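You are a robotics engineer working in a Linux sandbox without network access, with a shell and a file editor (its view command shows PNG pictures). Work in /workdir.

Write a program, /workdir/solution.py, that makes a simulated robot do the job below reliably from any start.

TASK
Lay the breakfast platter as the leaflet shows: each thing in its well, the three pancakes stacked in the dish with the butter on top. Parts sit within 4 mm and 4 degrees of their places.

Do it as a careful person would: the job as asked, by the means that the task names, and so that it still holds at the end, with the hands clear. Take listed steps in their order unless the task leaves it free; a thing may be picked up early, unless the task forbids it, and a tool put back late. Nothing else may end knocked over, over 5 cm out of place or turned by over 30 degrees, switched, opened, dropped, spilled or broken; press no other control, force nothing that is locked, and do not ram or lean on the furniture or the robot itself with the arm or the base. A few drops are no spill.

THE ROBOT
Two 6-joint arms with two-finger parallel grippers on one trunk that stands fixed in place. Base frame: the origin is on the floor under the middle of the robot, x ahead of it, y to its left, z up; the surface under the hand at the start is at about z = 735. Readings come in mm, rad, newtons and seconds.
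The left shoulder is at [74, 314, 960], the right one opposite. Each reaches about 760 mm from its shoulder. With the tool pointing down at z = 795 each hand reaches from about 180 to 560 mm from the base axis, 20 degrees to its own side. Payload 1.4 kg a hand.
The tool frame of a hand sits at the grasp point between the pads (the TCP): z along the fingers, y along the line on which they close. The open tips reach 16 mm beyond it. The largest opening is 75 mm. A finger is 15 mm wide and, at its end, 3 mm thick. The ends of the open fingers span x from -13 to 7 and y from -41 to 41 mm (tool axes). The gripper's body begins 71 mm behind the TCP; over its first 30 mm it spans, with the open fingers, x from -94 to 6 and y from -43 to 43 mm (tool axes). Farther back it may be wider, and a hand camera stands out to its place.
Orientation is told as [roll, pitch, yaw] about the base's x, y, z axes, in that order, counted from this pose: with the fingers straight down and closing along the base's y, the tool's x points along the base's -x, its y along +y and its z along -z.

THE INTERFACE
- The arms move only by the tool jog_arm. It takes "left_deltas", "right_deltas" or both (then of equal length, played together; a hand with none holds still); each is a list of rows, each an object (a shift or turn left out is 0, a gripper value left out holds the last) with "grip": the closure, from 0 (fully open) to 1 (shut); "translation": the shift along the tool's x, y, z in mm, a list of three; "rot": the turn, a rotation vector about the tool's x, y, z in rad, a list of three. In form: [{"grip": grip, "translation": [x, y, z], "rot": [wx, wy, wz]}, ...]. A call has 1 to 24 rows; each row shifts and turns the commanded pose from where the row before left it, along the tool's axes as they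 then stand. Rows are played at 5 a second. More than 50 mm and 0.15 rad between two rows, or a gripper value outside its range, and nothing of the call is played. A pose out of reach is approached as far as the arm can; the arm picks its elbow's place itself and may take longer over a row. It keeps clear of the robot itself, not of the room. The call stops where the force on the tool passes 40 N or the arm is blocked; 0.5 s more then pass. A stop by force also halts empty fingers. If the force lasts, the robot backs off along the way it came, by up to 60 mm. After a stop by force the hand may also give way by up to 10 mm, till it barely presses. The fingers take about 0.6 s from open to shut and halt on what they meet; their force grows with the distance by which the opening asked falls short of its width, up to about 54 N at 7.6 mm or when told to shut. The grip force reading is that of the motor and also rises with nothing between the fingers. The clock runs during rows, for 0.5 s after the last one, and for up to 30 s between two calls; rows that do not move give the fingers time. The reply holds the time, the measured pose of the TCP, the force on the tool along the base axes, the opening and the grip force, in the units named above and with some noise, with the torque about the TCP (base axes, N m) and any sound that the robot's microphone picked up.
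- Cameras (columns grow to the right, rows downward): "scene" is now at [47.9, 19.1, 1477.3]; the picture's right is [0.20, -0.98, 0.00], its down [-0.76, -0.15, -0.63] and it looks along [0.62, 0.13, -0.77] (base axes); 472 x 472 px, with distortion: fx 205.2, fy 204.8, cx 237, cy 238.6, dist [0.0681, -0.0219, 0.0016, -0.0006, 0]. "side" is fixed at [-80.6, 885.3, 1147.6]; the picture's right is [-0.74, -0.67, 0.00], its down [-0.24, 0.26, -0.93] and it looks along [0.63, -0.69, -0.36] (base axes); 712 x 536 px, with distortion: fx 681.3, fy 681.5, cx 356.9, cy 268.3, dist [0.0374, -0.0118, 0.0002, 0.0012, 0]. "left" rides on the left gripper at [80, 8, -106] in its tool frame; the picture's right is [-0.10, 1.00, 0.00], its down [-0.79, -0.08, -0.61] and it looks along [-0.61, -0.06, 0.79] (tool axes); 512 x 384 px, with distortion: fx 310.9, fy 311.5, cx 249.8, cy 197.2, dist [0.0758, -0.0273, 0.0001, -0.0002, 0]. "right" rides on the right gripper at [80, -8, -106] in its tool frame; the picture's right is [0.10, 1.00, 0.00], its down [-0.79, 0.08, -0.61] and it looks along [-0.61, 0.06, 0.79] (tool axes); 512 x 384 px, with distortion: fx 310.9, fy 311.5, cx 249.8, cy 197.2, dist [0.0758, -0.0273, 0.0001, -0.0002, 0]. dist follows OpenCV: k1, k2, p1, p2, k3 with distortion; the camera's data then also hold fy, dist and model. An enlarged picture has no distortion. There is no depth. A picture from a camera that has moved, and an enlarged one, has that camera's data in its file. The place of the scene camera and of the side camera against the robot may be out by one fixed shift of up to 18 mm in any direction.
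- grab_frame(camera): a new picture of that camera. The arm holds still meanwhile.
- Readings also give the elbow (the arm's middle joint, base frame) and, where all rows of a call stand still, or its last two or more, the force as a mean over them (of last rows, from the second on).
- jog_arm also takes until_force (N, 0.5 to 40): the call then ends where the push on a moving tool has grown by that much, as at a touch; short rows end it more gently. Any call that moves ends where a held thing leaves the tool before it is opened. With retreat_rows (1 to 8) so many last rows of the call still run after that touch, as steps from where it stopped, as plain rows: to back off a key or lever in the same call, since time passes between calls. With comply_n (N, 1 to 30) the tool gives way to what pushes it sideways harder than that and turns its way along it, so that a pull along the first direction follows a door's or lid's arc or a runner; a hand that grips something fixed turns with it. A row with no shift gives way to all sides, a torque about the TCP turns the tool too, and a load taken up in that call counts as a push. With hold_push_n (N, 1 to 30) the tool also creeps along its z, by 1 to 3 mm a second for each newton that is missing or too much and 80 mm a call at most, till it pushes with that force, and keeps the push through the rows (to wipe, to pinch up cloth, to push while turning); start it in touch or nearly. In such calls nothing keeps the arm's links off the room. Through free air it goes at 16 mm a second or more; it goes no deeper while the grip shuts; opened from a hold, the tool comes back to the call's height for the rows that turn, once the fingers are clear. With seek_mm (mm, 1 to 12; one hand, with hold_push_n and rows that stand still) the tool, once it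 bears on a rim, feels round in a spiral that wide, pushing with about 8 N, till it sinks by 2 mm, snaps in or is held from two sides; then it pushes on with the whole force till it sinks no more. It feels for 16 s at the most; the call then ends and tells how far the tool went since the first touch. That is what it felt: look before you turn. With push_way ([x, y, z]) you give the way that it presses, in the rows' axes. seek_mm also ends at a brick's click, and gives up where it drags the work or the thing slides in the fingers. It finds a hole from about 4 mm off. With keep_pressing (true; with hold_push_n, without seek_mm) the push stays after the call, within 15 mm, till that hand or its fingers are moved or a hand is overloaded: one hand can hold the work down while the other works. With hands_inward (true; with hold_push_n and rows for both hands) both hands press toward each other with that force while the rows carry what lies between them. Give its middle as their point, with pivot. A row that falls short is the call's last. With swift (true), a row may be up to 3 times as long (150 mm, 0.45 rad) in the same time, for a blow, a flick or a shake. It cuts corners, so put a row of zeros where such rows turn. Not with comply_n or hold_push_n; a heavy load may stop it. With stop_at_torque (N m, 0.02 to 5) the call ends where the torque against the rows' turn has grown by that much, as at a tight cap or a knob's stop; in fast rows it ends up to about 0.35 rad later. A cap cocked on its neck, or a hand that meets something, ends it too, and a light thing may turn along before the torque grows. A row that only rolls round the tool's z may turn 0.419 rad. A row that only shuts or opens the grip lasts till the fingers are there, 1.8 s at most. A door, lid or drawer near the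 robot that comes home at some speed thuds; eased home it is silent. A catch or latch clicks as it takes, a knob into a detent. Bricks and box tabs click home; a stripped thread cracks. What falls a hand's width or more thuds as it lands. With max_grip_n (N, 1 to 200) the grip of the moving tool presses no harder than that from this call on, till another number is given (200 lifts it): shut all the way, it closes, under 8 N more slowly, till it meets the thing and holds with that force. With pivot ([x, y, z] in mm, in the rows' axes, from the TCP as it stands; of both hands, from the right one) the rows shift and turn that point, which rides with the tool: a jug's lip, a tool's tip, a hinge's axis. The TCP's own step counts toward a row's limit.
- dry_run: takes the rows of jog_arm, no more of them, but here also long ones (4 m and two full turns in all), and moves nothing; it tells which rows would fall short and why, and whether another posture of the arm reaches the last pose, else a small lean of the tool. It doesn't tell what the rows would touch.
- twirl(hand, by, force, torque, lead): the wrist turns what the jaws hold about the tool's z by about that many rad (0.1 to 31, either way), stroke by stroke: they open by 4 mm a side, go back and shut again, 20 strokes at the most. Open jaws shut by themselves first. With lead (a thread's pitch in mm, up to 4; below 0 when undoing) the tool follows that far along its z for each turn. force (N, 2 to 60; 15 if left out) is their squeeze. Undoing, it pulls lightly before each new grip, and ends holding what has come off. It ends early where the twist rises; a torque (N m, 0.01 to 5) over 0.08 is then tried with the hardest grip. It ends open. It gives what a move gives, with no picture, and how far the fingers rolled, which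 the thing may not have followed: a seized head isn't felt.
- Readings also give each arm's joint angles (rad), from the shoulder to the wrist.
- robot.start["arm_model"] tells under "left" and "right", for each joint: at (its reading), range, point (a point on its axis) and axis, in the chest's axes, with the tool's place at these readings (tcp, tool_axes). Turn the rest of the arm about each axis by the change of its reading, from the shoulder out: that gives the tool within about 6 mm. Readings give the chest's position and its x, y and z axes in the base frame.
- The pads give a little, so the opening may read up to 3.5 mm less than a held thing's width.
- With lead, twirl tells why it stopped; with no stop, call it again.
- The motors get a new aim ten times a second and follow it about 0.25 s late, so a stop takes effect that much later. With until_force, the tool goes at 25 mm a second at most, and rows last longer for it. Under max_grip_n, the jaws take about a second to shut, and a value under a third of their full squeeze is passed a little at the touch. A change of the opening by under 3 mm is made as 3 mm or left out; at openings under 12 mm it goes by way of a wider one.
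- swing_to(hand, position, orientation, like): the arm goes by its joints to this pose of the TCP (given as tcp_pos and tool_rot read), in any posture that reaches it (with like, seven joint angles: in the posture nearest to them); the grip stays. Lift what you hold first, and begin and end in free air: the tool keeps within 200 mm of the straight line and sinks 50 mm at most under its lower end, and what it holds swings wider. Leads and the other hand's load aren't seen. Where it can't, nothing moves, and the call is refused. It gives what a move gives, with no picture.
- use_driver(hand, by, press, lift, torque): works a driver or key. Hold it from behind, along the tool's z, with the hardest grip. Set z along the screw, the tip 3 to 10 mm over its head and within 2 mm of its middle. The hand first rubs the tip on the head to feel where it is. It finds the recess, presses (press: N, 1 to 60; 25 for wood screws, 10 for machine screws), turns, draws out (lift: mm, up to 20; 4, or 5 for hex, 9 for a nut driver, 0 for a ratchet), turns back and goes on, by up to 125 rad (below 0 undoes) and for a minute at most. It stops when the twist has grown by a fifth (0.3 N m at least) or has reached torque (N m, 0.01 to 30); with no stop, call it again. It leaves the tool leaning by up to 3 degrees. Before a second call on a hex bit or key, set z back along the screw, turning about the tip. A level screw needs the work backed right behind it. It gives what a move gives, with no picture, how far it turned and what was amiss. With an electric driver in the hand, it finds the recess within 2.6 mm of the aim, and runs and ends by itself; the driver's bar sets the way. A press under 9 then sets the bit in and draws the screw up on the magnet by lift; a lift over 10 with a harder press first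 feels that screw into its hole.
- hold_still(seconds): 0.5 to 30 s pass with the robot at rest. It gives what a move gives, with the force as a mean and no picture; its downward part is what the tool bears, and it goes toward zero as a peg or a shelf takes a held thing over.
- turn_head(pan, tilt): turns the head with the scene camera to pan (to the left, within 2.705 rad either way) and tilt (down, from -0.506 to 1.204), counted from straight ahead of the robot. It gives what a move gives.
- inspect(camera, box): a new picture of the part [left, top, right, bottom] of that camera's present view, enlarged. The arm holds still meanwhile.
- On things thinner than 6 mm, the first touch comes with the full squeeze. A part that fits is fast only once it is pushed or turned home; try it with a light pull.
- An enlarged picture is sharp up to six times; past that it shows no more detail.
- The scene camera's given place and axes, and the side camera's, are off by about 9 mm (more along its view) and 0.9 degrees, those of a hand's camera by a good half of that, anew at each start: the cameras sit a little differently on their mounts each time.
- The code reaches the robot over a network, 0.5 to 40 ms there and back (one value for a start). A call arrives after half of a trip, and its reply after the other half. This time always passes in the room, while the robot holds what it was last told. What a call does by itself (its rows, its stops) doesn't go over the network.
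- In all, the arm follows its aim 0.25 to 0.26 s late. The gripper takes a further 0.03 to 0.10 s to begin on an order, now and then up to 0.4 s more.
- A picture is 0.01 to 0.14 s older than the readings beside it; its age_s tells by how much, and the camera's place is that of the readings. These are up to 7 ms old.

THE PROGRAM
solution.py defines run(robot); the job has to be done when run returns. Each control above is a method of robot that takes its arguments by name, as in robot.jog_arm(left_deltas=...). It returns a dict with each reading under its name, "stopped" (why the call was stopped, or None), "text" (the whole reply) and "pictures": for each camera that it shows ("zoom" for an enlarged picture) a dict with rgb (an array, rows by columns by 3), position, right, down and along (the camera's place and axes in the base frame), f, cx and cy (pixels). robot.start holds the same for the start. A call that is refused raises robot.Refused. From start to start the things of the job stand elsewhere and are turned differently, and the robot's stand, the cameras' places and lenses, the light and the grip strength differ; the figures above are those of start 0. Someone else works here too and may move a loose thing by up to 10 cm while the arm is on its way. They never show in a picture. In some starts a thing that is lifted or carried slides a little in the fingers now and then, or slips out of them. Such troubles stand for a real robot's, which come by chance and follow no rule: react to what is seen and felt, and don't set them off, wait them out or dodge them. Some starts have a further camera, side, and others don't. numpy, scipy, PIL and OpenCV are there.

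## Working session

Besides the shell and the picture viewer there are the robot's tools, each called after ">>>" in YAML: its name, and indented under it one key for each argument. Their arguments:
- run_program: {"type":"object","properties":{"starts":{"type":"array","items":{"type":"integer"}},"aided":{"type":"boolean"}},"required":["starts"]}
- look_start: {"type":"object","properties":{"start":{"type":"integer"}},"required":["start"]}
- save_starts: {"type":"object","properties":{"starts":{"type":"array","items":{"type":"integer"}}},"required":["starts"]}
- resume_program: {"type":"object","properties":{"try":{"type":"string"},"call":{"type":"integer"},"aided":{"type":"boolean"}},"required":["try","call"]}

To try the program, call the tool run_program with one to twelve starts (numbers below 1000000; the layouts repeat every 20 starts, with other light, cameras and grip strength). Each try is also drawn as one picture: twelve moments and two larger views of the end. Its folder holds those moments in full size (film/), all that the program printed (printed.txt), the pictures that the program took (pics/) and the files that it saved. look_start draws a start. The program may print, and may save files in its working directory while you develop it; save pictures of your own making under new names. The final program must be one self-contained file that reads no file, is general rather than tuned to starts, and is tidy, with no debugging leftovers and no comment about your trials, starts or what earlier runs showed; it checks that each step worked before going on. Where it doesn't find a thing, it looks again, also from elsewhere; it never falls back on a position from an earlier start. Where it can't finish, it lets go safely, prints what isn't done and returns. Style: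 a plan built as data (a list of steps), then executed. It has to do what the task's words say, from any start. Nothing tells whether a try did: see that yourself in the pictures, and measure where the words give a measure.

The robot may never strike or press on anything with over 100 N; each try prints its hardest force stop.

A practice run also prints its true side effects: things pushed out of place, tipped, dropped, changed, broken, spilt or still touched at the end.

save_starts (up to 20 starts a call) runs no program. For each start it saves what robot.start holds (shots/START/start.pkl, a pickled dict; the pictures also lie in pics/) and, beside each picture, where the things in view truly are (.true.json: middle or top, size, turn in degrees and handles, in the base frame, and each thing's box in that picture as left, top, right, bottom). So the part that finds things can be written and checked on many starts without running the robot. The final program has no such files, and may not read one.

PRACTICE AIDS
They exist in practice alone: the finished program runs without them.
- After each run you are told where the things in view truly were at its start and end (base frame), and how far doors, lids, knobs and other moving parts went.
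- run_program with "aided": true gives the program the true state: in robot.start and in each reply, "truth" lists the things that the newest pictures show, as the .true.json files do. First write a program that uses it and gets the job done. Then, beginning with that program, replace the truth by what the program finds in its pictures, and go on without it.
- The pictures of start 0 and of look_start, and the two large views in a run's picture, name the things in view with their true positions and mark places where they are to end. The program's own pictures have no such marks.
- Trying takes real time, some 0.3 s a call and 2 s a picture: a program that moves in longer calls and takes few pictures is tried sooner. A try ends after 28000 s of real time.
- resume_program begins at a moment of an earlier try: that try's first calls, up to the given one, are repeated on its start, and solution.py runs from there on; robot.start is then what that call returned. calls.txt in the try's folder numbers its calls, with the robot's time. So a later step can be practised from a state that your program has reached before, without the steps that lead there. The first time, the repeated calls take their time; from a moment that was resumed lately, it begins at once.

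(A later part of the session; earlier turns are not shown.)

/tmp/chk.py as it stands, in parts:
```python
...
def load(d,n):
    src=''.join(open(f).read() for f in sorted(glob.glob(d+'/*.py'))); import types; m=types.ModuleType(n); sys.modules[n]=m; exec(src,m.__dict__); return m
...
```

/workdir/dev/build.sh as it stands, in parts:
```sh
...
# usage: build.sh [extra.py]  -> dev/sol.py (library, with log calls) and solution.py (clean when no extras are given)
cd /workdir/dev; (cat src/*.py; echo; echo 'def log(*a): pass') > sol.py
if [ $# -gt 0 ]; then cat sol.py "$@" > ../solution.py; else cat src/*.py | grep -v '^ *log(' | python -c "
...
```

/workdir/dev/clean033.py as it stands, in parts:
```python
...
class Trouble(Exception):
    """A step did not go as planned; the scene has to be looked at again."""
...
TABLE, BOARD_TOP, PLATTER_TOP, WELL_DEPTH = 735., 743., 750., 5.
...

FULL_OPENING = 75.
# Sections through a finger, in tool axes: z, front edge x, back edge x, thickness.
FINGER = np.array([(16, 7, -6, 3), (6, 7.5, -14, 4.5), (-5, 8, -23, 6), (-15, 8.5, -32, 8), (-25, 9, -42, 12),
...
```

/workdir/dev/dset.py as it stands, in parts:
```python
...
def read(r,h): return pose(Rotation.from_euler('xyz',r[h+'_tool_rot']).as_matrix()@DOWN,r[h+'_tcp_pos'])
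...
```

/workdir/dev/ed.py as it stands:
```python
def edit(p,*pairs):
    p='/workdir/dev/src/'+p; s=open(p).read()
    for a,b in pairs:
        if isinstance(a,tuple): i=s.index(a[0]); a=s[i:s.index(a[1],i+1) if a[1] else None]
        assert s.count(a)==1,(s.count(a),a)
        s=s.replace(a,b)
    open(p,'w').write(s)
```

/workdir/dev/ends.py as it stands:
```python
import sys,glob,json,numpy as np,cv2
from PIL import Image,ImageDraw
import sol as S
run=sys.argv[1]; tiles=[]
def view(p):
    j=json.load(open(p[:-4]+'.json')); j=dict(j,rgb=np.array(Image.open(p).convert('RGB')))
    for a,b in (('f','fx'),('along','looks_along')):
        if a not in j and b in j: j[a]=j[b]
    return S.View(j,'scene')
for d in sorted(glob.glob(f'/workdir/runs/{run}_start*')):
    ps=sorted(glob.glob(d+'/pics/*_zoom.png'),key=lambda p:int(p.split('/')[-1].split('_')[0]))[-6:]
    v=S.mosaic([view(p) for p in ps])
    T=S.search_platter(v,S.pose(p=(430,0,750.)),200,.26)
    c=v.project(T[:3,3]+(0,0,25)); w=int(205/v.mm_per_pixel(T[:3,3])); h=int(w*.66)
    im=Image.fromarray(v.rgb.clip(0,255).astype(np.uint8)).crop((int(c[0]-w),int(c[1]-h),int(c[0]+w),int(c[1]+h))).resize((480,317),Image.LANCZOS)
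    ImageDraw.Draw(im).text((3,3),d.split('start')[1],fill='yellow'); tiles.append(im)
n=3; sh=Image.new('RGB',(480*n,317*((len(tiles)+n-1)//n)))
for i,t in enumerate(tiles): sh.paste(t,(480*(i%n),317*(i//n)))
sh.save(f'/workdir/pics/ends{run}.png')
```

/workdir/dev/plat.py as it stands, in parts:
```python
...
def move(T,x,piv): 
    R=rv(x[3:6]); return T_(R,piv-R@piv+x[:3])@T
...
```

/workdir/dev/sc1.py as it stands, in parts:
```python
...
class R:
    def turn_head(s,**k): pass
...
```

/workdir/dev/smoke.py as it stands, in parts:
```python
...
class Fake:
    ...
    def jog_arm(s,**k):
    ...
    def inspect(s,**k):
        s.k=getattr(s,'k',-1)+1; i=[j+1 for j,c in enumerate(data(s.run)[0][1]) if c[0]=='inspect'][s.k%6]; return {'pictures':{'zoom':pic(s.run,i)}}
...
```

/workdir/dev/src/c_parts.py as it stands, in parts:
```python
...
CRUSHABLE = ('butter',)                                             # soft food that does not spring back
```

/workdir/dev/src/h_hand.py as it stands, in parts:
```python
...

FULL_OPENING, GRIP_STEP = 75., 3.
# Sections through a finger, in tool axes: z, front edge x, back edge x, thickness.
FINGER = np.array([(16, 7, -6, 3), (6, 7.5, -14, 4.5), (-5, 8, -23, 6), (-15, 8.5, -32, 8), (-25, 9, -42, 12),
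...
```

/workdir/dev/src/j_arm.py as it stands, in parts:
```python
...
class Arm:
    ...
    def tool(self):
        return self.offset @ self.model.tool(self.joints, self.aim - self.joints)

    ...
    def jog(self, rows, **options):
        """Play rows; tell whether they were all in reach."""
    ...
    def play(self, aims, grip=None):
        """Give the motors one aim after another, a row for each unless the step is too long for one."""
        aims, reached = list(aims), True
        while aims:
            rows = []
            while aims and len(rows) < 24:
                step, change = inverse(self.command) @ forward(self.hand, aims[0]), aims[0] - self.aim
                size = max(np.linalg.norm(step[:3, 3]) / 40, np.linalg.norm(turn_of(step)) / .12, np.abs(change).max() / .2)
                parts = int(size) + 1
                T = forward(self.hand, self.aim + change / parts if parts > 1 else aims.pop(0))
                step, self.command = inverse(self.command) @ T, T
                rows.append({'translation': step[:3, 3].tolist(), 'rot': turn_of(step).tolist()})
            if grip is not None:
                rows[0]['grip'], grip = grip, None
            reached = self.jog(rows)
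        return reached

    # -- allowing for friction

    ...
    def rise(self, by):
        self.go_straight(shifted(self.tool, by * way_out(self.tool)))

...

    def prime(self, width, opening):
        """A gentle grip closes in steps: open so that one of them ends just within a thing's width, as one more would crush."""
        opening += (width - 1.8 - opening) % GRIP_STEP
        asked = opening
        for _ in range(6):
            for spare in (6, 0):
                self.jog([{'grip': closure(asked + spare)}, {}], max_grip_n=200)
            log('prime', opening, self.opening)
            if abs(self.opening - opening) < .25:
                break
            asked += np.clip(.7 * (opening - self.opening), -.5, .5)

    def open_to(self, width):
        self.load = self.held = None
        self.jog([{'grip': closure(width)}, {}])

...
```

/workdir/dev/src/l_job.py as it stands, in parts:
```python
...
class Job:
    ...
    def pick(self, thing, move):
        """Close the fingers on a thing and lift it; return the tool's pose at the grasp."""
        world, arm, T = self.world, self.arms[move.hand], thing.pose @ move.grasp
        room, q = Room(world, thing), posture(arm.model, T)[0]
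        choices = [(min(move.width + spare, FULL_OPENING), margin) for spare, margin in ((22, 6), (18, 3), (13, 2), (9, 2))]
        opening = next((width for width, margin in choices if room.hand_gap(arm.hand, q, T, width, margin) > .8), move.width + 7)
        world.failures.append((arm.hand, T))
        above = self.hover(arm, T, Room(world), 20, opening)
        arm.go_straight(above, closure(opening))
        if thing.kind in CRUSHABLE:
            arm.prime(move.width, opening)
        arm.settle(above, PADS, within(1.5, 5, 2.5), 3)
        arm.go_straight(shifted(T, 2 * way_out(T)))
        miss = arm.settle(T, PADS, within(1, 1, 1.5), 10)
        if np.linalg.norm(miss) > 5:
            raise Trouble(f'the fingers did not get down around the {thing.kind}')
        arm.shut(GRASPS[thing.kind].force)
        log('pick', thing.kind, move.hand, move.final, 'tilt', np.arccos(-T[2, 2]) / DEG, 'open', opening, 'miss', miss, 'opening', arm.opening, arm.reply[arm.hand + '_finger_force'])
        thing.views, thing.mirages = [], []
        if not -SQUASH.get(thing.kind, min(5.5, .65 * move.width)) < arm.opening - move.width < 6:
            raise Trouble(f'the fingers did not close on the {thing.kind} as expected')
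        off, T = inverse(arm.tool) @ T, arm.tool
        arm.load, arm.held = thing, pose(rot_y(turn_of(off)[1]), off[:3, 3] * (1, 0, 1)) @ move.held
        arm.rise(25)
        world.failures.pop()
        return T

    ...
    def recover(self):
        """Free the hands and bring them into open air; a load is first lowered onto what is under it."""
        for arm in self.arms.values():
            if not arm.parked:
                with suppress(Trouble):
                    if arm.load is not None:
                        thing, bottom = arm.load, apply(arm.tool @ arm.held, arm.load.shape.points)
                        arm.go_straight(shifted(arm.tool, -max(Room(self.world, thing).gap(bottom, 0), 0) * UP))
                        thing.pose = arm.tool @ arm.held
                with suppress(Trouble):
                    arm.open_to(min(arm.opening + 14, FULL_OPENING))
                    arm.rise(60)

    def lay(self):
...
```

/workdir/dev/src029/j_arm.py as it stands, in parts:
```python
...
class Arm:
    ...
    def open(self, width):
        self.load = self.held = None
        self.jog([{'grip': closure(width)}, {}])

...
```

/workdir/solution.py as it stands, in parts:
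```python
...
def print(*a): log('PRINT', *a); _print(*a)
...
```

```bash
cd /workdir; for s in 106 86 101 109 97; do echo "== $s"; grep -E "prime|pick" runs/045_start$s/log.txt | awk '/prime/{printf "%s ", $4} /pick/{printf "%s-> %s %s | ", $1, $(NF-1), $NF}'; echo; done; ls -la runs/045_start94 | head -20; wc -l runs/045_start94/calls.txt; sed -n '1,3p' runs/045_start94/calls.txt | cut -c1-200; awk '{print $2,$3}' runs/045_start94/calls.txt | tail -3; tail -5 runs/045_start94/calls.txt | cut -c1-400
```

```text
== 106
44.00 45.10 44.00 44.00 45.10 44.00 [88]-> 20.20 6.80 | 44.00 45.10 44.00 44.00 45.10 44.00 [123]-> 20.20 7.70 | 44.00 45.10 44.00 44.00 45.10 44.00 [156]-> 19.60 3.50 | 44.50 [178]-> 20.60 5.80 | 44.50 [200]-> 17.20 6.90 | 44.00 45.10 44.00 44.00 45.10 44.00 [241]-> 20.70 4.60 | 44.70 43.70 44.70 44.70 44.70 43.70 [275]-> 16.80 5.40 | 44.90 43.90 44.90 43.90 44.90 43.90 [311]-> 17.20 7.40 | 44.00 45.10 44.00 44.00 45.10 44.00 [346]-> 17.20 6.90 | 
== 86
44.10 44.90 44.10 44.10 44.90 44.10 [94]-> 20.30 7.60 | 44.70 43.80 44.70 44.70 43.80 44.70 [130]-> 21.20 2.20 | 44.10 44.90 44.10 44.10 44.90 44.10 [166]-> 20.90 4.40 | 44.70 43.80 44.70 44.70 43.80 44.70 [200]-> 20.60 5.30 | 44.70 44.70 43.50 44.70 44.70 43.50 [230]-> 20.60 5.90 | 44.70 44.70 43.50 44.70 44.70 43.50 [261]-> 17.70 6.30 | 44.70 44.70 43.50 44.70 44.70 43.50 [294]-> 20.60 5.80 | 44.70 44.70 43.50 44.70 44.70 43.50 [333]-> 20.60 5.50 | 44.70 44.70 43.50 44.70 44.70 43.50 [367]-> 16.80 6.90 | 44.70 43.80 44.70 44.70 43.80 44.70 [401]-> 20.60 5.20 | 44.70 44.70 43.50 44.70 44.70 43.50 [434]-> 16.80 6.80 | 44.90 43.80 44.90 43.80 44.90 43.80 [477]-> 16.80 5.70 | 44.70 43.80 44.70 44.70 43.80 44.70 [514]-> 16.50 4.90 | 44.10 44.90 44.10 44.10 44.90 44.10 [542]-> 16.80 5.50 | 29.90 29.00 29.00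 29.90 29.00 29.90 [578]-> 16.50 5.60 | 29.00 29.90 29.00 29.90 29.00 29.90 [602]-> 16.20 6.80 | 
== 101
43.90 44.90 43.90 44.90 43.90 44.90 [89]-> 21.40 2.00 | 43.90 44.90 43.90 44.90 43.90 44.90 [136]-> 21.40 1.10 | 43.90 44.90 43.90 44.90 43.90 44.90 [167]-> 21.40 1.50 | 43.90 44.90 43.90 44.90 43.90 44.90 [197]-> 20.80 4.20 | 44.90 43.90 44.90 43.90 44.90 43.90 [230]-> 17.50 6.10 | 44.60 [252]-> 17.50 5.60 | 44.60 [271]-> 17.50 4.90 | 44.60 [292]-> 17.50 6.30 | 44.60 [313]-> 17.50 5.90 | 44.60 [338]-> 17.50 6.50 | 44.60 [361]-> 17.50 5.60 | 44.60 [381]-> 18.20 2.80 | 44.20 [402]-> 17.50 6.90 | 43.90 44.90 43.90 44.90 43.90 44.90 [435]-> 17.80 4.50 | 44.90 43.90 44.90 43.90 44.90 43.90 [465]-> 17.80 4.80 | 44.60 [485]-> 17.50 5.50 | 44.60 [508]-> 17.50 6.10 | 
== 109
44.10 45.00 44.10 44.10 45.00 44.10 [83]-> 20.40 7.30 | 44.10 44.10 45.30 44.10 44.10 45.30 [117]-> 21.00 4.30 | 43.80 45.00 43.80 45.00 43.80 45.00 [150]-> 21.30 2.20 | 44.10 44.10 45.30 44.10 44.10 45.30 [188]-> 21.00 3.80 | 43.80 45.00 43.80 45.00 43.80 45.00 [222]-> 17.70 5.50 | 44.70 44.70 43.50 44.70 44.70 43.50 [255]-> 17.40 4.70 | 44.10 45.00 44.10 44.10 45.00 44.10 [290]-> 17.70 3.10 | 44.40 [311]-> 17.40 4.10 | 44.10 44.10 45.30 44.10 44.10 45.30 [343]-> 17.70 2.40 | 44.70 43.80 44.70 44.70 43.80 44.70 [375]-> 17.40 3.80 | 44.10 45.00 44.10 44.10 45.00 44.10 [406]-> 17.10 6.40 | 44.10 44.10 45.30 44.10 44.10 45.30 [442]-> 17.70 2.40 | 44.70 43.80 44.70 44.70 43.80 44.70 [478]-> 17.40 4.00 | 44.10 45.00 44.10 44.10 45.00 44.10 [512]-> 17.10 6.40 | 44.10 44.10 45.30 44.10 44.10 45.30 [548]-> 17.10 5.70 | 44.10 45.00 44.10 44.10 45.00 44.10 [578]-> 17.10 5.40 | 44.10 45.00 44.10 44.10 45.00 44.10 [611]-> 17.40 2.40 | 44.10 44.10 45.30 44.10 44.10 45.30 [642]-> 17.70 2.00 | 
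== 97
44.00 45.10 44.00 44.00 45.10 44.00 [92]-> 20.90 4.50 | 44.90 43.90 44.90 43.90 44.90 43.90 [126]-> 20.10 5.40 | 44.00 45.10 44.00 45.10 44.00 44.00 [162]-> 20.70 3.90 | 44.90 43.90 44.90 43.90 44.90 43.90 [198]-> 20.70 4.60 | 44.90 43.90 44.90 43.90 44.90 43.90 [229]-> 19.40 5.30 | 44.00 45.10 44.00 44.00 45.10 44.00 [258]-> 20.60 2.40 | 44.50 [282]-> 20.20 4.20 | 44.00 45.10 44.00 44.00 45.10 44.00 [315]-> 20.60 3.10 | 44.50 [336]-> 20.20 4.10 | 44.00 45.10 44.00 45.10 44.00 44.00 [366]-> 20.10 5.20 | 35.00 36.00 35.00 36.00 35.00 35.00 [398]-> 20.20 4.90 | 44.90 43.90 44.90 43.90 44.90 43.90 [439]-> 19.60 3.50 | 29.60 [460]-> 20.10 2.30 | 29.10 29.90 29.10 29.10 29.90 29.10 [496]-> 19.70 3.70 | 44.70 43.70 44.70 44.70 44.70 43.70 [535]-> 19.60 3.90 | 44.50 [565]-> 20.20 4.10 | 44.00 45.10 44.00 45.10 44.00 44.00 [599]-> 20.60 3.10 | 44.50 [622]-> 20.20 4.00 | 
total 1628
drwxr-xr-x   4 agent agent   4096 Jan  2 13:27 .
drwxr-xr-x 150 agent agent   4096 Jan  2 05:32 ..
-rw-r--r--   1 agent agent 699640 Jan  1  1970 calls.txt
drwxr-xr-x   2 agent agent   4096 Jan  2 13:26 film
-rw-r--r--   1 agent agent 810434 Jan  1  1970 film.png
drwxr-xr-x   2 agent agent   4096 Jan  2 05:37 pics
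-rw-r--r--   1 agent agent    442 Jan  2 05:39 printed.txt
-rw-r--r--   1 agent agent 131514 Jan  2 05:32 solution.py
30192 runs/045_start94/calls.txt
1 1.1 s turn_head
2 6.0 s jog_arm
3 11.0 s jog_arm
22971.8 s
22972.5 s
22973.3 s
30188 22970.3 s jog_arm
30189 22971.0 s jog_arm
30190 22971.8 s jog_arm
30191 22972.5 s jog_arm
30192 22973.3 s jog_arm
```

```bash
cd /workdir; grep -n "while " dev/src/*.py; awk '$4!="jog_arm"{last=NR} END{print last}' runs/045_start94/calls.txt; n=$(awk '$4!="jog_arm"{last=NR} END{print last}' runs/045_start94/calls.txt); sed -n "$((n-12)),$((n+14))p" runs/045_start94/calls.txt; ls runs/045_start94/film; ls runs/045_start94/pics | tail -4
```

```text
dev/src/g_world.py:92:    pose: np.ndarray = None     # None while it is lost
dev/src/i_planner.py:126:            while len(chosen) < count and nearest.max() > 30:
dev/src/j_arm.py:96:        while aims:
dev/src/j_arm.py:98:            while aims and len(rows) < 24:
153
141 295.8 s jog_arm
142 298.4 s jog_arm
143 299.1 s jog_arm
144 301.2 s jog_arm
145 306.4 s jog_arm
146 306.4 s grab_frame
147 308.9 s jog_arm
148 310.4 s jog_arm
149 312.3 s jog_arm
150 313.5 s jog_arm
151 316.1 s jog_arm
152 317.2 s jog_arm
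153 317.2 s grab_frame
154 319.5 s jog_arm
155 322.1 s jog_arm
156 323.8 s jog_arm
157 326.7 s jog_arm
158 328.4 s jog_arm
159 331.1 s jog_arm
160 332.8 s jog_arm
161 336.0 s jog_arm
162 337.7 s jog_arm
163 341.2 s jog_arm
164 342.9 s jog_arm
165 346.4 s jog_arm
166 348.1 s jog_arm
167 351.2 s jog_arm
00_0s.png
01_346s.png
02_1224s.png
03_2271s.png
04_3799s.png
05_5730s.png
06_8641s.png
07_11170s.png
08_13715s.png
09_15997s.png
10_19643s.png
11_22973s.png
175_left.json
175_left.png
183_left.json
183_left.png
```

View /workdir/runs/045_start94/film.png

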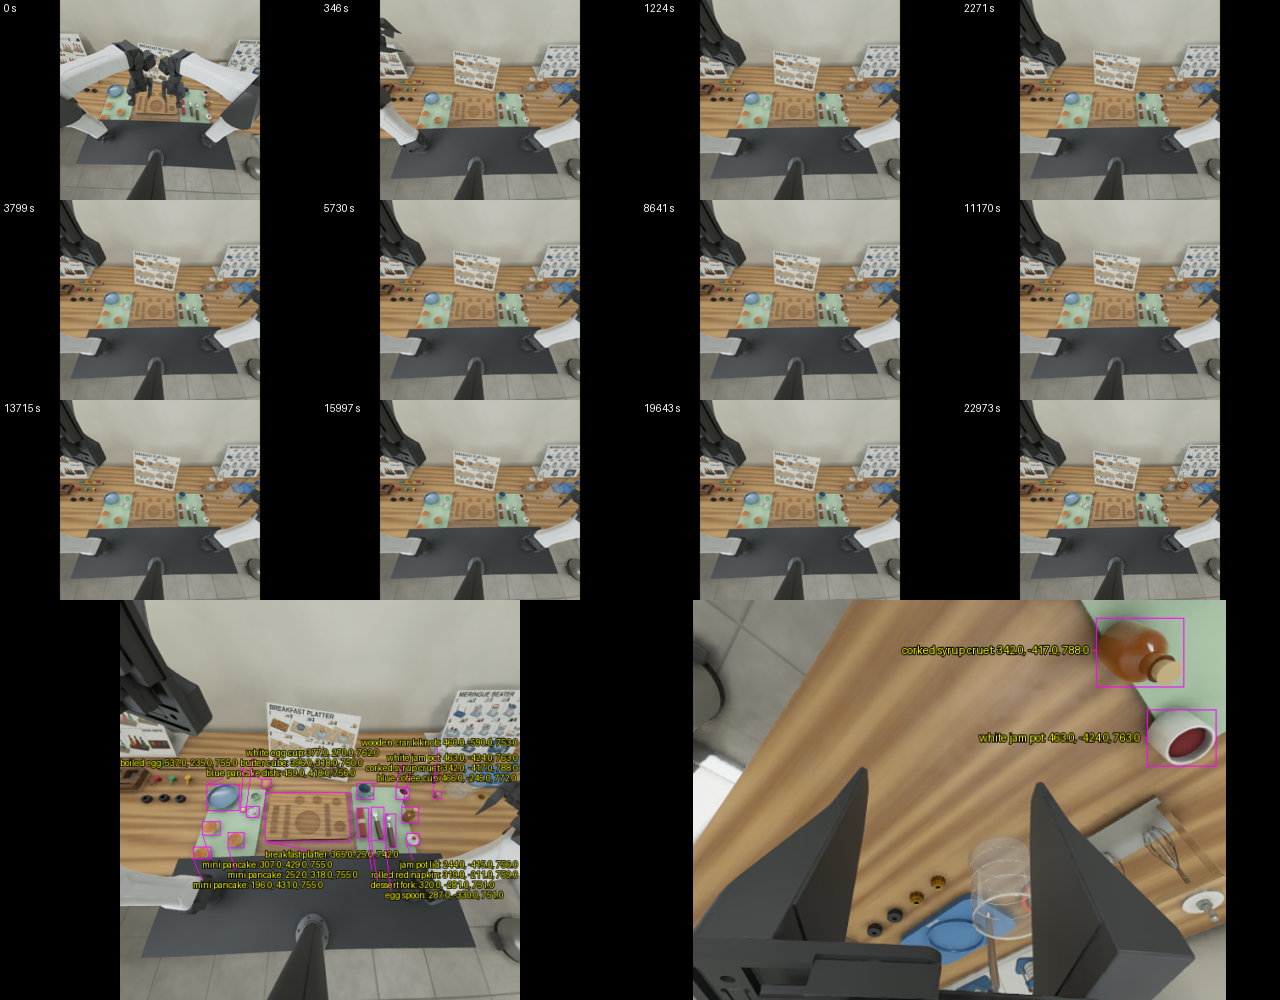

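```bash
cd /workdir/dev; cat > /tmp/e1.py <<'EOF'
import sys; sys.path.insert(0,'/workdir/dev')
from ed import edit
edit('j_arm.py', (("    def prime(self, width, opening):", "    def open_to(self, width):"), ''),
 ('''            rows = []
            while aims and len(rows) < 24:
''', '''            rows, waiting = [], len(aims)
            while aims and len(rows) < 24:
'''), ('''            reached = self.jog(rows)
''', '''            reached = self.jog(rows)
            if len(aims) == waiting:
                raise Trouble(f'the {self.hand} arm gets no further')
'''))
edit('l_job.py', ('''        if thing.kind in CRUSHABLE:
            arm.prime(move.width, opening)
''', ''), ('''                    arm.rise(60)
''', '''                    if arm.tool[2, 3] < PLATTER_TOP + 250:
                        arm.rise(60)
'''))
edit('h_hand.py', ("FULL_OPENING, GRIP_STEP = 75., 3.\n", "FULL_OPENING = 75.\n"))
s=open('/workdir/dev/src/c_parts.py').read()
s=''.join(l for l in s.splitlines(True) if not l.startswith('CRUSHABLE'))
open('/workdir/dev/src/c_parts.py','w').write(s)
EOF
python /tmp/e1.py; bash build.sh; diff clean033.py ../solution.py; awk 'length>130' ../solution.py; python -c "import ast;ast.parse(open('/workdir/solution.py').read())"; sed -n 118,132p src/i_planner.py; cp ../solution.py clean046.py
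python - <<'EOF'
# in earlier hooked runs: was there ever a 24-row call that consumed no aim? (would now raise) - check by rows falling short
import pickle,glob
n=b=0
for f in glob.glob('/workdir/runs/03[0-3]_*/calls.pkl')[:14]:
    st,C=pickle.load(open(f,'rb'))
    for i,(nm,k,r) in enumerate(C):
        if nm=='jog_arm':
            n+=1
            if 'out of reach' in r.get('text',''): b+=1
print(n,b)
EOF
```

```text
1684c1684
<             rows = []
---
>             rows, waiting = [], len(aims)
1694a1695,1696
>             if len(aims) == waiting:
>                 raise Trouble(f'the {self.hand} arm gets no further')
2386c2388,2389
<                     arm.rise(60)
---
>                     if arm.tool[2, 3] < PLATTER_TOP + 250:
>                         arm.rise(60)
        under = cells(spots[:, None] + points)
        level = high[under].max(1)
        flat = (level - low[under].min(1) < .5) & (level < PLATTER_TOP + 1) & world.on_table[under].all(1)
        free = np.c_[spots[flat, :2], level[flat]]
        chosen = []
        if len(free):
            aside = np.abs(free[:, 1] - platter[1, 3])
            nearest = 60 + aside.max() - aside
            while len(chosen) < count and nearest.max() > 30:
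                chosen.append(free[nearest.argmax()])
                nearest = np.minimum(nearest, np.linalg.norm(free - chosen[-1], axis=1) * (1.3 - aside / 500))
        risk = RISK_OF_ROLLING.get(thing.kind, 0.) * (R[2, 2] < .5)
        places += [(pose(R, spot + lift * UP), risk) for spot in chosen]
    return places

6495 1
```

>>> run_program:
  starts: [133,136,137,138,139,126,134,121]

```text
start 133: the program ran to its end; ended at 1564 s after 701 calls; force stops 0; side effects: none; picture: runs/046_start133/film.png
truly, at the start (base frame, mm): breakfast platter middle [515.0, 75.0, 742.0], turned -90.0 degrees; blue pancake dish middle [666.0, 456.0, 756.0], turned 16.0 degrees; mini pancake middle [483.0, 461.0, 755.0], turned -79.0 degrees; mini pancake middle [437.0, 305.0, 755.0], turned -103.0 degrees; mini pancake middle [392.0, 470.0, 755.0], turned 164.0 degrees; butter cube middle [463.0, 531.0, 747.0], turned -89.0 degrees; white egg cup middle [514.0, 365.0, 762.0], turned 17.0 degrees; boiled egg middle [652.0, 206.0, 754.0], turned 25.0 degrees; blue coffee cup middle [601.0, -186.0, 772.0], turned -117.0 degrees; corked syrup cruet middle [397.0, -347.0, 788.0], turned 85.0 degrees; white jam pot middle [671.0, -366.0, 760.0], turned -15.0 degrees; jam pot lid middle [494.0, -362.0, 756.0], turned 20.0 degrees; rolled red napkin middle [425.0, -170.0, 759.0], turned -87.0 degrees; dessert fork middle [428.0, -230.0, 751.0], turned -85.0 degrees; egg spoon middle [430.0, -286.0, 751.0], turned -89.0 degrees; green prep board middle [495.0, 403.0, 746.0], turned -90.0 degrees
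truly, at the end (base frame, mm): breakfast platter middle [515.0, 75.0, 742.0], turned -90.0 degrees; blue pancake dish middle [475.0, 76.0, 758.0], turned -120.0 degrees; mini pancake middle [473.0, 74.0, 787.0], turned 32.0 degrees; mini pancake middle [475.0, 74.0, 763.0], turned 38.0 degrees; mini pancake middle [474.0, 74.0, 811.0], turned -94.0 degrees; butter cube middle [475.0, 76.0, 830.0], turned 90.0 degrees; white egg cup middle [577.0, -60.0, 764.0], turned 67.0 degrees; boiled egg middle [577.0, -60.0, 801.0], turned 20.0 degrees; blue coffee cup middle [452.0, -75.0, 774.0], turned -90.0 degrees; corked syrup cruet middle [588.0, 32.0, 790.0], turned -152.0 degrees; white jam pot middle [588.0, 115.0, 765.0], turned -51.0 degrees; jam pot lid middle [587.0, 115.0, 792.0], turned -27.0 degrees; rolled red napkin middle [495.0, 221.0, 762.0], turned -90.0 degrees; dessert fork middle [485.0, 168.0, 753.0], turned -90.0 degrees; egg spoon middle [485.0, -13.0, 753.0], turned -90.0 degrees; green prep board middle [495.0, 403.0, 746.0], turned -90.0 degrees
The platter is laid.

start 136: the program ran to its end; ended at 1407 s after 654 calls; force stops 0; side effects: none; picture: runs/046_start136/film.png
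truly, at the start (base frame, mm): breakfast platter middle [470.0, -79.0, 742.0], turned -90.0 degrees; blue pancake dish middle [516.0, 339.0, 756.0], turned -90.0 degrees; mini pancake middle [384.0, 333.0, 755.0], turned -89.0 degrees; mini pancake middle [513.0, 226.0, 755.0], turned -174.0 degrees; mini pancake middle [294.0, 365.0, 755.0], turned -32.0 degrees; butter cube middle [299.0, 222.0, 750.0], turned -79.0 degrees; white egg cup middle [408.0, 164.0, 762.0], turned 84.0 degrees; boiled egg middle [592.0, 110.0, 756.0], turned -148.0 degrees; blue coffee cup middle [555.0, -346.0, 772.0], turned 99.0 degrees; corked syrup cruet middle [407.0, -499.0, 788.0], turned 87.0 degrees; white jam pot middle [594.0, -451.0, 763.0], turned 7.0 degrees; jam pot lid middle [582.0, -527.0, 756.0], turned 21.0 degrees; rolled red napkin middle [392.0, -313.0, 759.0], turned -93.0 degrees; dessert fork middle [389.0, -373.0, 751.0], turned -91.0 degrees; egg spoon middle [385.0, -429.0, 751.0], turned -95.0 degrees; green prep board middle [423.0, 259.0, 746.0], turned -89.0 degrees
truly, at the end (base frame, mm): breakfast platter middle [470.0, -79.0, 742.0], turned -90.0 degrees; blue pancake dish middle [429.0, -79.0, 758.0], turned -89.0 degrees; mini pancake middle [430.0, -79.0, 787.0], turned 166.0 degrees; mini pancake middle [430.0, -79.0, 763.0], turned -64.0 degrees; mini pancake middle [430.0, -80.0, 811.0], turned 59.0 degrees; butter cube middle [431.0, -81.0, 830.0], turned -90.0 degrees; white egg cup middle [531.0, -213.0, 764.0], turned 64.0 degrees; boiled egg middle [531.0, -213.0, 801.0], turned 44.0 degrees; blue coffee cup middle [406.0, -228.0, 774.0], turned -90.0 degrees; corked syrup cruet middle [543.0, -121.0, 790.0], turned 80.0 degrees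; white jam pot middle [543.0, -39.0, 765.0], turned 35.0 degrees; jam pot lid middle [542.0, -40.0, 792.0], turned 59.0 degrees; rolled red napkin middle [450.0, 66.0, 762.0], turned -90.0 degrees; dessert fork middle [440.0, 13.0, 753.0], turned -90.0 degrees; egg spoon middle [441.0, -166.0, 753.0], turned -90.0 degrees; green prep board middle [449.0, -404.0, 739.0], turned -93.0 degrees
The platter is laid.

start 137: the program ran to its end; ended at 1402 s after 653 calls; force stops 0; side effects: none; picture: runs/046_start137/film.png
truly, at the start (base frame, mm): breakfast platter middle [446.0, 74.0, 742.0], turned -90.0 degrees; blue pancake dish middle [598.0, 478.0, 756.0], turned -105.0 degrees; mini pancake middle [423.0, 533.0, 754.0], turned -79.0 degrees; mini pancake middle [419.0, 354.0, 755.0], turned 66.0 degrees; mini pancake middle [313.0, 531.0, 754.0], turned 45.0 degrees; butter cube middle [308.0, 347.0, 750.0], turned 9.0 degrees; white egg cup middle [503.0, 348.0, 762.0], turned 175.0 degrees; boiled egg middle [605.0, 244.0, 755.0], turned 34.0 degrees; blue coffee cup middle [591.0, -203.0, 772.0], turned -174.0 degrees; corked syrup cruet middle [604.0, -342.0, 788.0], turned 53.0 degrees; white jam pot middle [508.0, -262.0, 763.0], turned 81.0 degrees; jam pot lid middle [418.0, -370.0, 756.0], turned -60.0 degrees; rolled red napkin middle [383.0, -165.0, 759.0], turned -90.0 degrees; dessert fork middle [383.0, -225.0, 751.0], turned -88.0 degrees; egg spoon middle [383.0, -281.0, 751.0], turned -92.0 degrees; green prep board middle [440.0, 409.0, 746.0], turned -89.0 degrees
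truly, at the end (base frame, mm): breakfast platter middle [446.0, 74.0, 742.0], turned -90.0 degrees; blue pancake dish middle [405.0, 74.0, 758.0], turned 19.0 degrees; mini pancake middle [403.0, 73.0, 787.0], turned 54.0 degrees; mini pancake middle [405.0, 75.0, 763.0], turned 63.0 degrees; mini pancake middle [404.0, 73.0, 811.0], turned -175.0 degrees; butter cube middle [404.0, 73.0, 830.0], turned 0.0 degrees; white egg cup middle [508.0, -60.0, 764.0], turned 101.0 degrees; boiled egg middle [508.0, -60.0, 801.0], turned -134.0 degrees; blue coffee cup middle [383.0, -77.0, 774.0], turned -90.0 degrees; corked syrup cruet middle [520.0, 31.0, 790.0], turned 55.0 degrees; white jam pot middle [519.0, 114.0, 765.0], turned -52.0 degrees; jam pot lid middle [519.0, 114.0, 792.0], turned 56.0 degrees; rolled red napkin middle [424.0, 220.0, 762.0], turned -90.0 degrees; dessert fork middle [417.0, 167.0, 753.0], turned -90.0 degrees; egg spoon middle [418.0, -14.0, 753.0], turned -90.0 degrees; green prep board middle [440.0, 409.0, 746.0], turned -89.0 degrees
The platter is laid.

start 138: the program ran to its end; ended at 1148 s after 528 calls; force stops 0; side effects: none; picture: runs/046_start138/film.png
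truly, at the start (base frame, mm): breakfast platter middle [422.0, -23.0, 742.0], turned -89.0 degrees; blue pancake dish middle [531.0, 354.0, 756.0], turned -99.0 degrees; mini pancake middle [395.0, 380.0, 755.0], turned 89.0 degrees; mini pancake middle [302.0, 268.0, 755.0], turned -36.0 degrees; mini pancake middle [287.0, 435.0, 753.0], turned 163.0 degrees; butter cube middle [246.0, 198.0, 750.0], turned -159.0 degrees; white egg cup middle [395.0, 198.0, 762.0], turned 85.0 degrees; boiled egg middle [402.0, 124.0, 772.0], turned 71.0 degrees; blue coffee cup middle [525.0, -287.0, 772.0], turned 165.0 degrees; corked syrup cruet middle [518.0, -375.0, 788.0], turned -88.0 degrees; white jam pot middle [496.0, -485.0, 761.0], turned -39.0 degrees; jam pot lid middle [359.0, -454.0, 756.0], turned 37.0 degrees; rolled red napkin middle [330.0, -274.0, 759.0], turned -88.0 degrees; dessert fork middle [332.0, -334.0, 751.0], turned -86.0 degrees; egg spoon middle [334.0, -390.0, 751.0], turned -90.0 degrees; green prep board middle [395.0, -360.0, 739.0], turned -88.0 degrees
truly, at the end (base frame, mm): breakfast platter middle [422.0, -23.0, 742.0], turned -89.0 degrees; blue pancake dish middle [381.0, -23.0, 758.0], turned 140.0 degrees; mini pancake middle [381.0, -24.0, 787.0], turned -138.0 degrees; mini pancake middle [382.0, -24.0, 763.0], turned -26.0 degrees; mini pancake middle [380.0, -26.0, 811.0], turned -83.0 degrees; butter cube middle [381.0, -25.0, 830.0], turned -89.0 degrees; white egg cup middle [487.0, -157.0, 764.0], turned -9.0 degrees; boiled egg middle [487.0, -157.0, 801.0], turned 68.0 degrees; blue coffee cup middle [361.0, -175.0, 774.0], turned -89.0 degrees; corked syrup cruet middle [496.0, -64.0, 790.0], turned -87.0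 degrees; white jam pot middle [494.0, 18.0, 765.0], turned 41.0 degrees; jam pot lid middle [493.0, 18.0, 792.0], turned 78.0 degrees; rolled red napkin middle [398.0, 121.0, 761.0], turned -89.0 degrees; dessert fork middle [390.0, 68.0, 753.0], turned -89.0 degrees; egg spoon middle [393.0, -111.0, 753.0], turned -89.0 degrees; green prep board middle [395.0, -360.0, 739.0], turned -88.0 degrees
napkin: the right arm stopped: stopped in row 8 (right hand): the held thing left the tool; the commanded pose is now the measured one
The platter is laid.

start 139: the program ran to its end; ended at 1343 s after 610 calls; force stops 0; side effects: none; picture: runs/046_start139/film.png
truly, at the start (base frame, mm): breakfast platter middle [420.0, 28.0, 742.0], turned -91.0 degrees; blue pancake dish middle [532.0, 440.0, 756.0], turned -38.0 degrees; mini pancake middle [358.0, 445.0, 755.0], turned 82.0 degrees; mini pancake middle [374.0, 352.0, 755.0], turned 13.0 degrees; mini pancake middle [276.0, 458.0, 755.0], turned -119.0 degrees; butter cube middle [246.0, 325.0, 750.0], turned 132.0 degrees; white egg cup middle [271.0, 257.0, 762.0], turned -72.0 degrees; boiled egg middle [513.0, 275.0, 774.0], turned -90.0 degrees; blue coffee cup middle [508.0, -240.0, 772.0], turned -120.0 degrees; corked syrup cruet middle [622.0, -385.0, 756.0], turned 92.0 degrees; white jam pot middle [456.0, -329.0, 763.0], turned -82.0 degrees; jam pot lid middle [339.0, -436.0, 753.0], turned -42.0 degrees; rolled red napkin middle [367.0, -201.0, 759.0], turned 81.0 degrees; dessert fork middle [333.0, -275.0, 751.0], turned -88.0 degrees; egg spoon middle [333.0, -331.0, 751.0], turned -92.0 degrees; green prep board middle [395.0, 353.0, 746.0], turned -90.0 degrees
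truly, at the end (base frame, mm): breakfast platter middle [420.0, 28.0, 742.0], turned -91.0 degrees; blue pancake dish middle [380.0, 27.0, 758.0], turned -43.0 degrees; mini pancake middle [380.0, 29.0, 787.0], turned 94.0 degrees; mini pancake middle [380.0, 29.0, 763.0], turned -11.0 degrees; mini pancake middle [380.0, 30.0, 811.0], turned -130.0 degrees; butter cube middle [379.0, 29.0, 830.0], turned -1.0 degrees; white egg cup middle [480.0, -108.0, 764.0], turned -13.0 degrees; boiled egg middle [480.0, -108.0, 801.0], turned -36.0 degrees; blue coffee cup middle [355.0, -123.0, 774.0], turned -92.0 degrees; corked syrup cruet middle [493.0, -15.0, 790.0], turned 51.0 degrees; white jam pot middle [494.0, 66.0, 765.0], turned 2.0 degrees; jam pot lid middle [493.0, 66.0, 792.0], turned 83.0 degrees; rolled red napkin middle [403.0, 174.0, 761.0], turned 89.0 degrees; dessert fork middle [392.0, 120.0, 753.0], turned -91.0 degrees; egg spoon middle [393.0, -60.0, 753.0], turned -90.0 degrees; green prep board middle [395.0, 353.0, 746.0], turned -90.0 degrees
dish: the left arm stopped: stopped in row 11 (left hand): the held thing left the tool; the commanded pose is now the measured one
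The platter is laid.

start 126: the program ran to its end; ended at 1249 s after 582 calls; force stops 0; side effects: none; picture: runs/046_start126/film.png
truly, at the start (base frame, mm): breakfast platter middle [465.0, -25.0, 742.0], turned -90.0 degrees; blue pancake dish middle [601.0, 408.0, 756.0], turned 72.0 degrees; mini pancake middle [414.0, 379.0, 755.0], turned -93.0 degrees; mini pancake middle [400.0, 246.0, 755.0], turned 88.0 degrees; mini pancake middle [295.0, 219.0, 755.0], turned 85.0 degrees; butter cube middle [485.0, 366.0, 750.0], turned 164.0 degrees; white egg cup middle [476.0, 217.0, 762.0], turned -93.0 degrees; boiled egg middle [562.0, 219.0, 774.0], turned -93.0 degrees; blue coffee cup middle [600.0, -291.0, 772.0], turned 16.0 degrees; corked syrup cruet middle [567.0, -373.0, 788.0], turned -90.0 degrees; white jam pot middle [546.0, -450.0, 763.0], turned 120.0 degrees; jam pot lid middle [393.0, -454.0, 756.0], turned -25.0 degrees; rolled red napkin middle [399.0, -242.0, 759.0], turned 92.0 degrees; dessert fork middle [429.0, -299.0, 751.0], turned 87.0 degrees; egg spoon middle [383.0, -381.0, 751.0], turned -92.0 degrees; green prep board middle [445.0, -353.0, 739.0], turned -90.0 degrees
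truly, at the end (base frame, mm): breakfast platter middle [465.0, -25.0, 742.0], turned -90.0 degrees; blue pancake dish middle [425.0, -24.0, 758.0], turned -17.0 degrees; mini pancake middle [424.0, -26.0, 811.0], turned -113.0 degrees; mini pancake middle [424.0, -24.0, 763.0], turned -154.0 degrees; mini pancake middle [427.0, -24.0, 787.0], turned -133.0 degrees; butter cube middle [424.0, -25.0, 830.0], turned 89.0 degrees; white egg cup middle [526.0, -161.0, 764.0], turned -111.0 degrees; boiled egg middle [526.0, -161.0, 801.0], turned -38.0 degrees; blue coffee cup middle [402.0, -176.0, 774.0], turned -90.0 degrees; corked syrup cruet middle [539.0, -68.0, 790.0], turned -99.0 degrees; white jam pot middle [538.0, 15.0, 765.0], turned -126.0 degrees; jam pot lid middle [537.0, 15.0, 792.0], turned 122.0 degrees; rolled red napkin middle [445.0, 120.0, 762.0], turned 90.0 degrees; dessert fork middle [435.0, 69.0, 753.0], turned -90.0 degrees; egg spoon middle [436.0, -113.0, 753.0], turned -90.0 degrees; green prep board middle [445.0, -353.0, 739.0], turned -90.0 degrees
pancake: the left arm stopped: stopped in row 8 (left hand): the held thing left the tool; the commanded pose is now the measured one
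pancake: the pancake is not where it was
The platter is laid.

start 134: the program ran to its end; ended at 1552 s after 701 calls; force stops 0; side effects: breakfast butter broken; picture: runs/046_start134/film.png
truly, at the start (base frame, mm): breakfast platter middle [365.0, 25.0, 742.0], turned -90.0 degrees; blue pancake dish middle [460.0, 418.0, 756.0], turned -29.0 degrees; mini pancake middle [308.0, 429.0, 755.0], turned -90.0 degrees; mini pancake middle [252.0, 318.0, 755.0], turned 63.0 degrees; mini pancake middle [197.0, 431.0, 755.0], turned 103.0 degrees; butter cube middle [200.0, 250.0, 750.0], turned -172.0 degrees; white egg cup middle [377.0, 270.0, 762.0], turned -90.0 degrees; boiled egg middle [537.0, 235.0, 755.0], turned 110.0 degrees; blue coffee cup middle [466.0, -245.0, 772.0], turned -122.0 degrees; corked syrup cruet middle [342.0, -417.0, 788.0], turned 111.0 degrees; white jam pot middle [463.0, -424.0, 763.0], turned -157.0 degrees; jam pot lid middle [244.0, -415.0, 756.0], turned -1.0 degrees; rolled red napkin middle [319.0, -211.0, 759.0], turned 89.0 degrees; dessert fork middle [320.0, -281.0, 751.0], turned -88.0 degrees; egg spoon middle [287.0, -330.0, 751.0], turned -94.0 degrees; green prep board middle [350.0, -304.0, 739.0], turned -92.0 degrees
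truly, at the end (base frame, mm): breakfast platter middle [365.0, 25.0, 742.0], turned -90.0 degrees; blue pancake dish middle [324.0, 26.0, 758.0], turned -27.0 degrees; mini pancake middle [325.0, 25.0, 787.0], turned -99.0 degrees; mini pancake middle [326.0, 25.0, 763.0], turned -159.0 degrees; mini pancake middle [325.0, 26.0, 811.0], turned 122.0 degrees; butter cube middle [325.0, 24.0, 830.0], turned -180.0 degrees; white egg cup middle [427.0, -109.0, 764.0], turned 127.0 degrees; boiled egg middle [427.0, -109.0, 801.0], turned -134.0 degrees; blue coffee cup middle [302.0, -126.0, 774.0], turned -90.0 degrees; corked syrup cruet middle [438.0, -17.0, 790.0], turned -108.0 degrees; white jam pot middle [438.0, 64.0, 765.0], turned -64.0 degrees; jam pot lid middle [437.0, 64.0, 792.0], turned 66.0 degrees; rolled red napkin middle [344.0, 170.0, 762.0], turned 90.0 degrees; dessert fork middle [337.0, 117.0, 753.0], turned -90.0 degrees; egg spoon middle [338.0, -63.0, 753.0], turned -90.0 degrees; green prep board middle [345.0, 354.0, 746.0], turned -90.0 degrees
The platter is laid.

start 121: the program ran to its end; ended at 1157 s after 541 calls; force stops 0; side effects: none; picture: runs/046_start121/film.png
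truly, at the start (base frame, mm): breakfast platter middle [415.0, 25.0, 742.0], turned -90.0 degrees; blue pancake dish middle [497.0, 385.0, 756.0], turned -48.0 degrees; mini pancake middle [347.0, 433.0, 755.0], turned -93.0 degrees; mini pancake middle [336.0, 341.0, 755.0], turned -23.0 degrees; mini pancake middle [261.0, 487.0, 754.0], turned -85.0 degrees; butter cube middle [246.0, 271.0, 750.0], turned 105.0 degrees; white egg cup middle [431.0, 250.0, 762.0], turned 62.0 degrees; boiled egg middle [340.0, 221.0, 763.0], turned 46.0 degrees; blue coffee cup middle [515.0, -236.0, 772.0], turned -122.0 degrees; corked syrup cruet middle [390.0, -387.0, 788.0], turned 31.0 degrees; white jam pot middle [547.0, -414.0, 763.0], turned -60.0 degrees; jam pot lid middle [322.0, -392.0, 756.0], turned 85.0 degrees; rolled red napkin middle [341.0, -206.0, 759.0], turned -92.0 degrees; dessert fork middle [339.0, -266.0, 751.0], turned -90.0 degrees; egg spoon middle [337.0, -322.0, 751.0], turned -94.0 degrees; green prep board middle [381.0, 357.0, 746.0], turned -93.0 degrees
truly, at the end (base frame, mm): breakfast platter middle [415.0, 25.0, 742.0], turned -90.0 degrees; blue pancake dish middle [374.0, 25.0, 758.0], turned -55.0 degrees; mini pancake middle [374.0, 25.0, 787.0], turned 58.0 degrees; mini pancake middle [375.0, 26.0, 763.0], turned 92.0 degrees; mini pancake middle [373.0, 23.0, 811.0], turned 47.0 degrees; butter cube middle [374.0, 24.0, 830.0], turned 90.0 degrees; white egg cup middle [477.0, -109.0, 764.0], turned 133.0 degrees; boiled egg middle [477.0, -109.0, 801.0], turned 123.0 degrees; blue coffee cup middle [352.0, -126.0, 774.0], turned -90.0 degrees; corked syrup cruet middle [488.0, -17.0, 790.0], turned 41.0 degrees; white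 jam pot middle [488.0, 65.0, 765.0], turned 33.0 degrees; jam pot lid middle [488.0, 64.0, 792.0], turned -133.0 degrees; rolled red napkin middle [395.0, 169.0, 761.0], turned -90.0 degrees; dessert fork middle [386.0, 117.0, 753.0], turned -90.0 degrees; egg spoon middle [385.0, -64.0, 753.0], turned -91.0 degrees; green prep board middle [381.0, 357.0, 746.0], turned -93.0 degrees
The platter is laid.
```

```bash
cd /workdir; cat dev/gw.py | head -40; python dev/ends.py 046; python - <<'EOF'
import pickle
st,C=pickle.load(open('/workdir/runs/044_start101/calls.pkl','rb'))
for i in list(range(180,188))+list(range(163,169)):
    n,k,r=C[i]; rows=k.get('left_deltas',[])
    print(i,n,len(rows),[round(x['grip'],3) for x in rows if 'grip' in x],k.get('max_grip_n'),'dt %.2f'%(r['time']-C[i-1][2]['time']),r['left_opening'],r['left_finger_force'])
EOF
```

```text
def run(robot):
    last = [robot.start['time']]
    def t(w=None, f=200, n=2):
        rows = [{} for _ in range(n)]
        if w is not None: rows[0]['grip'] = 1 - w / 75
        r = robot.jog_arm(left_deltas=rows, max_grip_n=f)
        dt = r['time'] - last[0]; last[0] = r['time']
        return dt, r['left_opening'], r['left_finger_force']
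    out, bad = [], 0
    for i in range(REPS):
        z = t(START + 5); a = t(START); b = t(AIM, FORCE); c = t(None, FORCE, 1); b = (b[0], c[1], c[2])
        out.append('%s%.1f/%.0f%s%s%s' % ('%.1f>' % (a[1] - 40), b[1], b[2], '(%.1fs)' % b[0] if abs(b[0] - USUAL) > .25 else '',
                                       '[a%.1f]' % a[0] if a[0] > 1.55 else '', '[z%.1f]' % z[0] if z[0] > 1.75 else ''))
        bad += b[1] < 18.5 or b[2] < .5
        if bad > 3: break
    print(len(out), ' '.join(out))
180 jog_arm 2 [0.0] None dt 1.10 74.9 0.0Traceback (most recent call last):
  File "<stdin>", line 5, in <module>
KeyError: 'time'
```

View /workdir/pics/ends046.png

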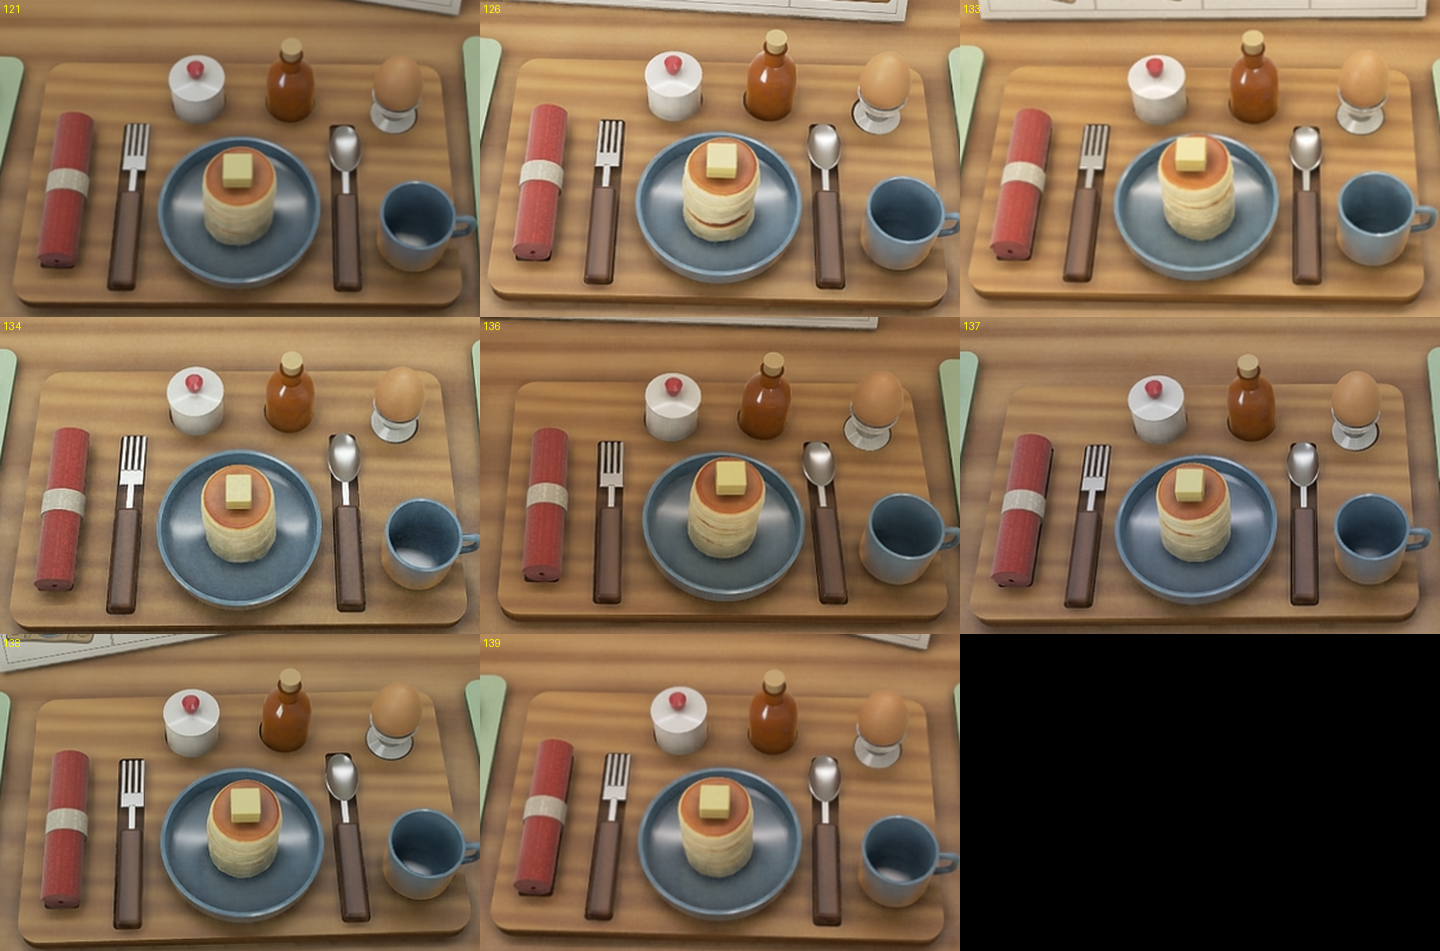

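```bash
cd /workdir; cat > solution.py <<'EOF'
import time
def run(robot):
    r = robot.dry_run(left_deltas=[{}]); print('dry', list(r), r['text'][:200])
    r = robot.turn_head(pan=0., tilt=.9); t0=r['time']; r = robot.turn_head(pan=0., tilt=.9); print('head', r['time']-t0, r.get('left_opening'))
    t0=r['time']; r = robot.inspect(camera='left', box=[0,0,40,40]); print('insp', list(r))
    def j(w=None, f=None, n=1, move=0.):
        rows=[{'translation':[0,0,move]} for _ in range(n)]
        if w is not None: rows[0]['grip']=1-w/75
        return robot.jog_arm(left_deltas=rows, **({'max_grip_n':f} if f else {}))
    for f,aim in ((3,0),(3,20.9),(7,20.9),(8,20.9),(12,20.9),(200,20.9)):
        for rep in range(2):
            r=j(44.7,200); r=j(); t0=r['time']; out=['%.1f'%r['left_opening']]
            r=j(aim,f,1,.01*(-1)**rep)
            out.append('%.2f:%.1f/%.1f'%(r['time']-t0,r['left_opening'],r['left_finger_force']))
            for i in range(4):
                r=robot.hold_still(seconds=.5); out.append('%.2f:%.1f/%.1f'%(r['time']-t0,r['left_opening'],r['left_finger_force']))
            print(f,aim,*out)
EOF
```

```text
(no output)
```

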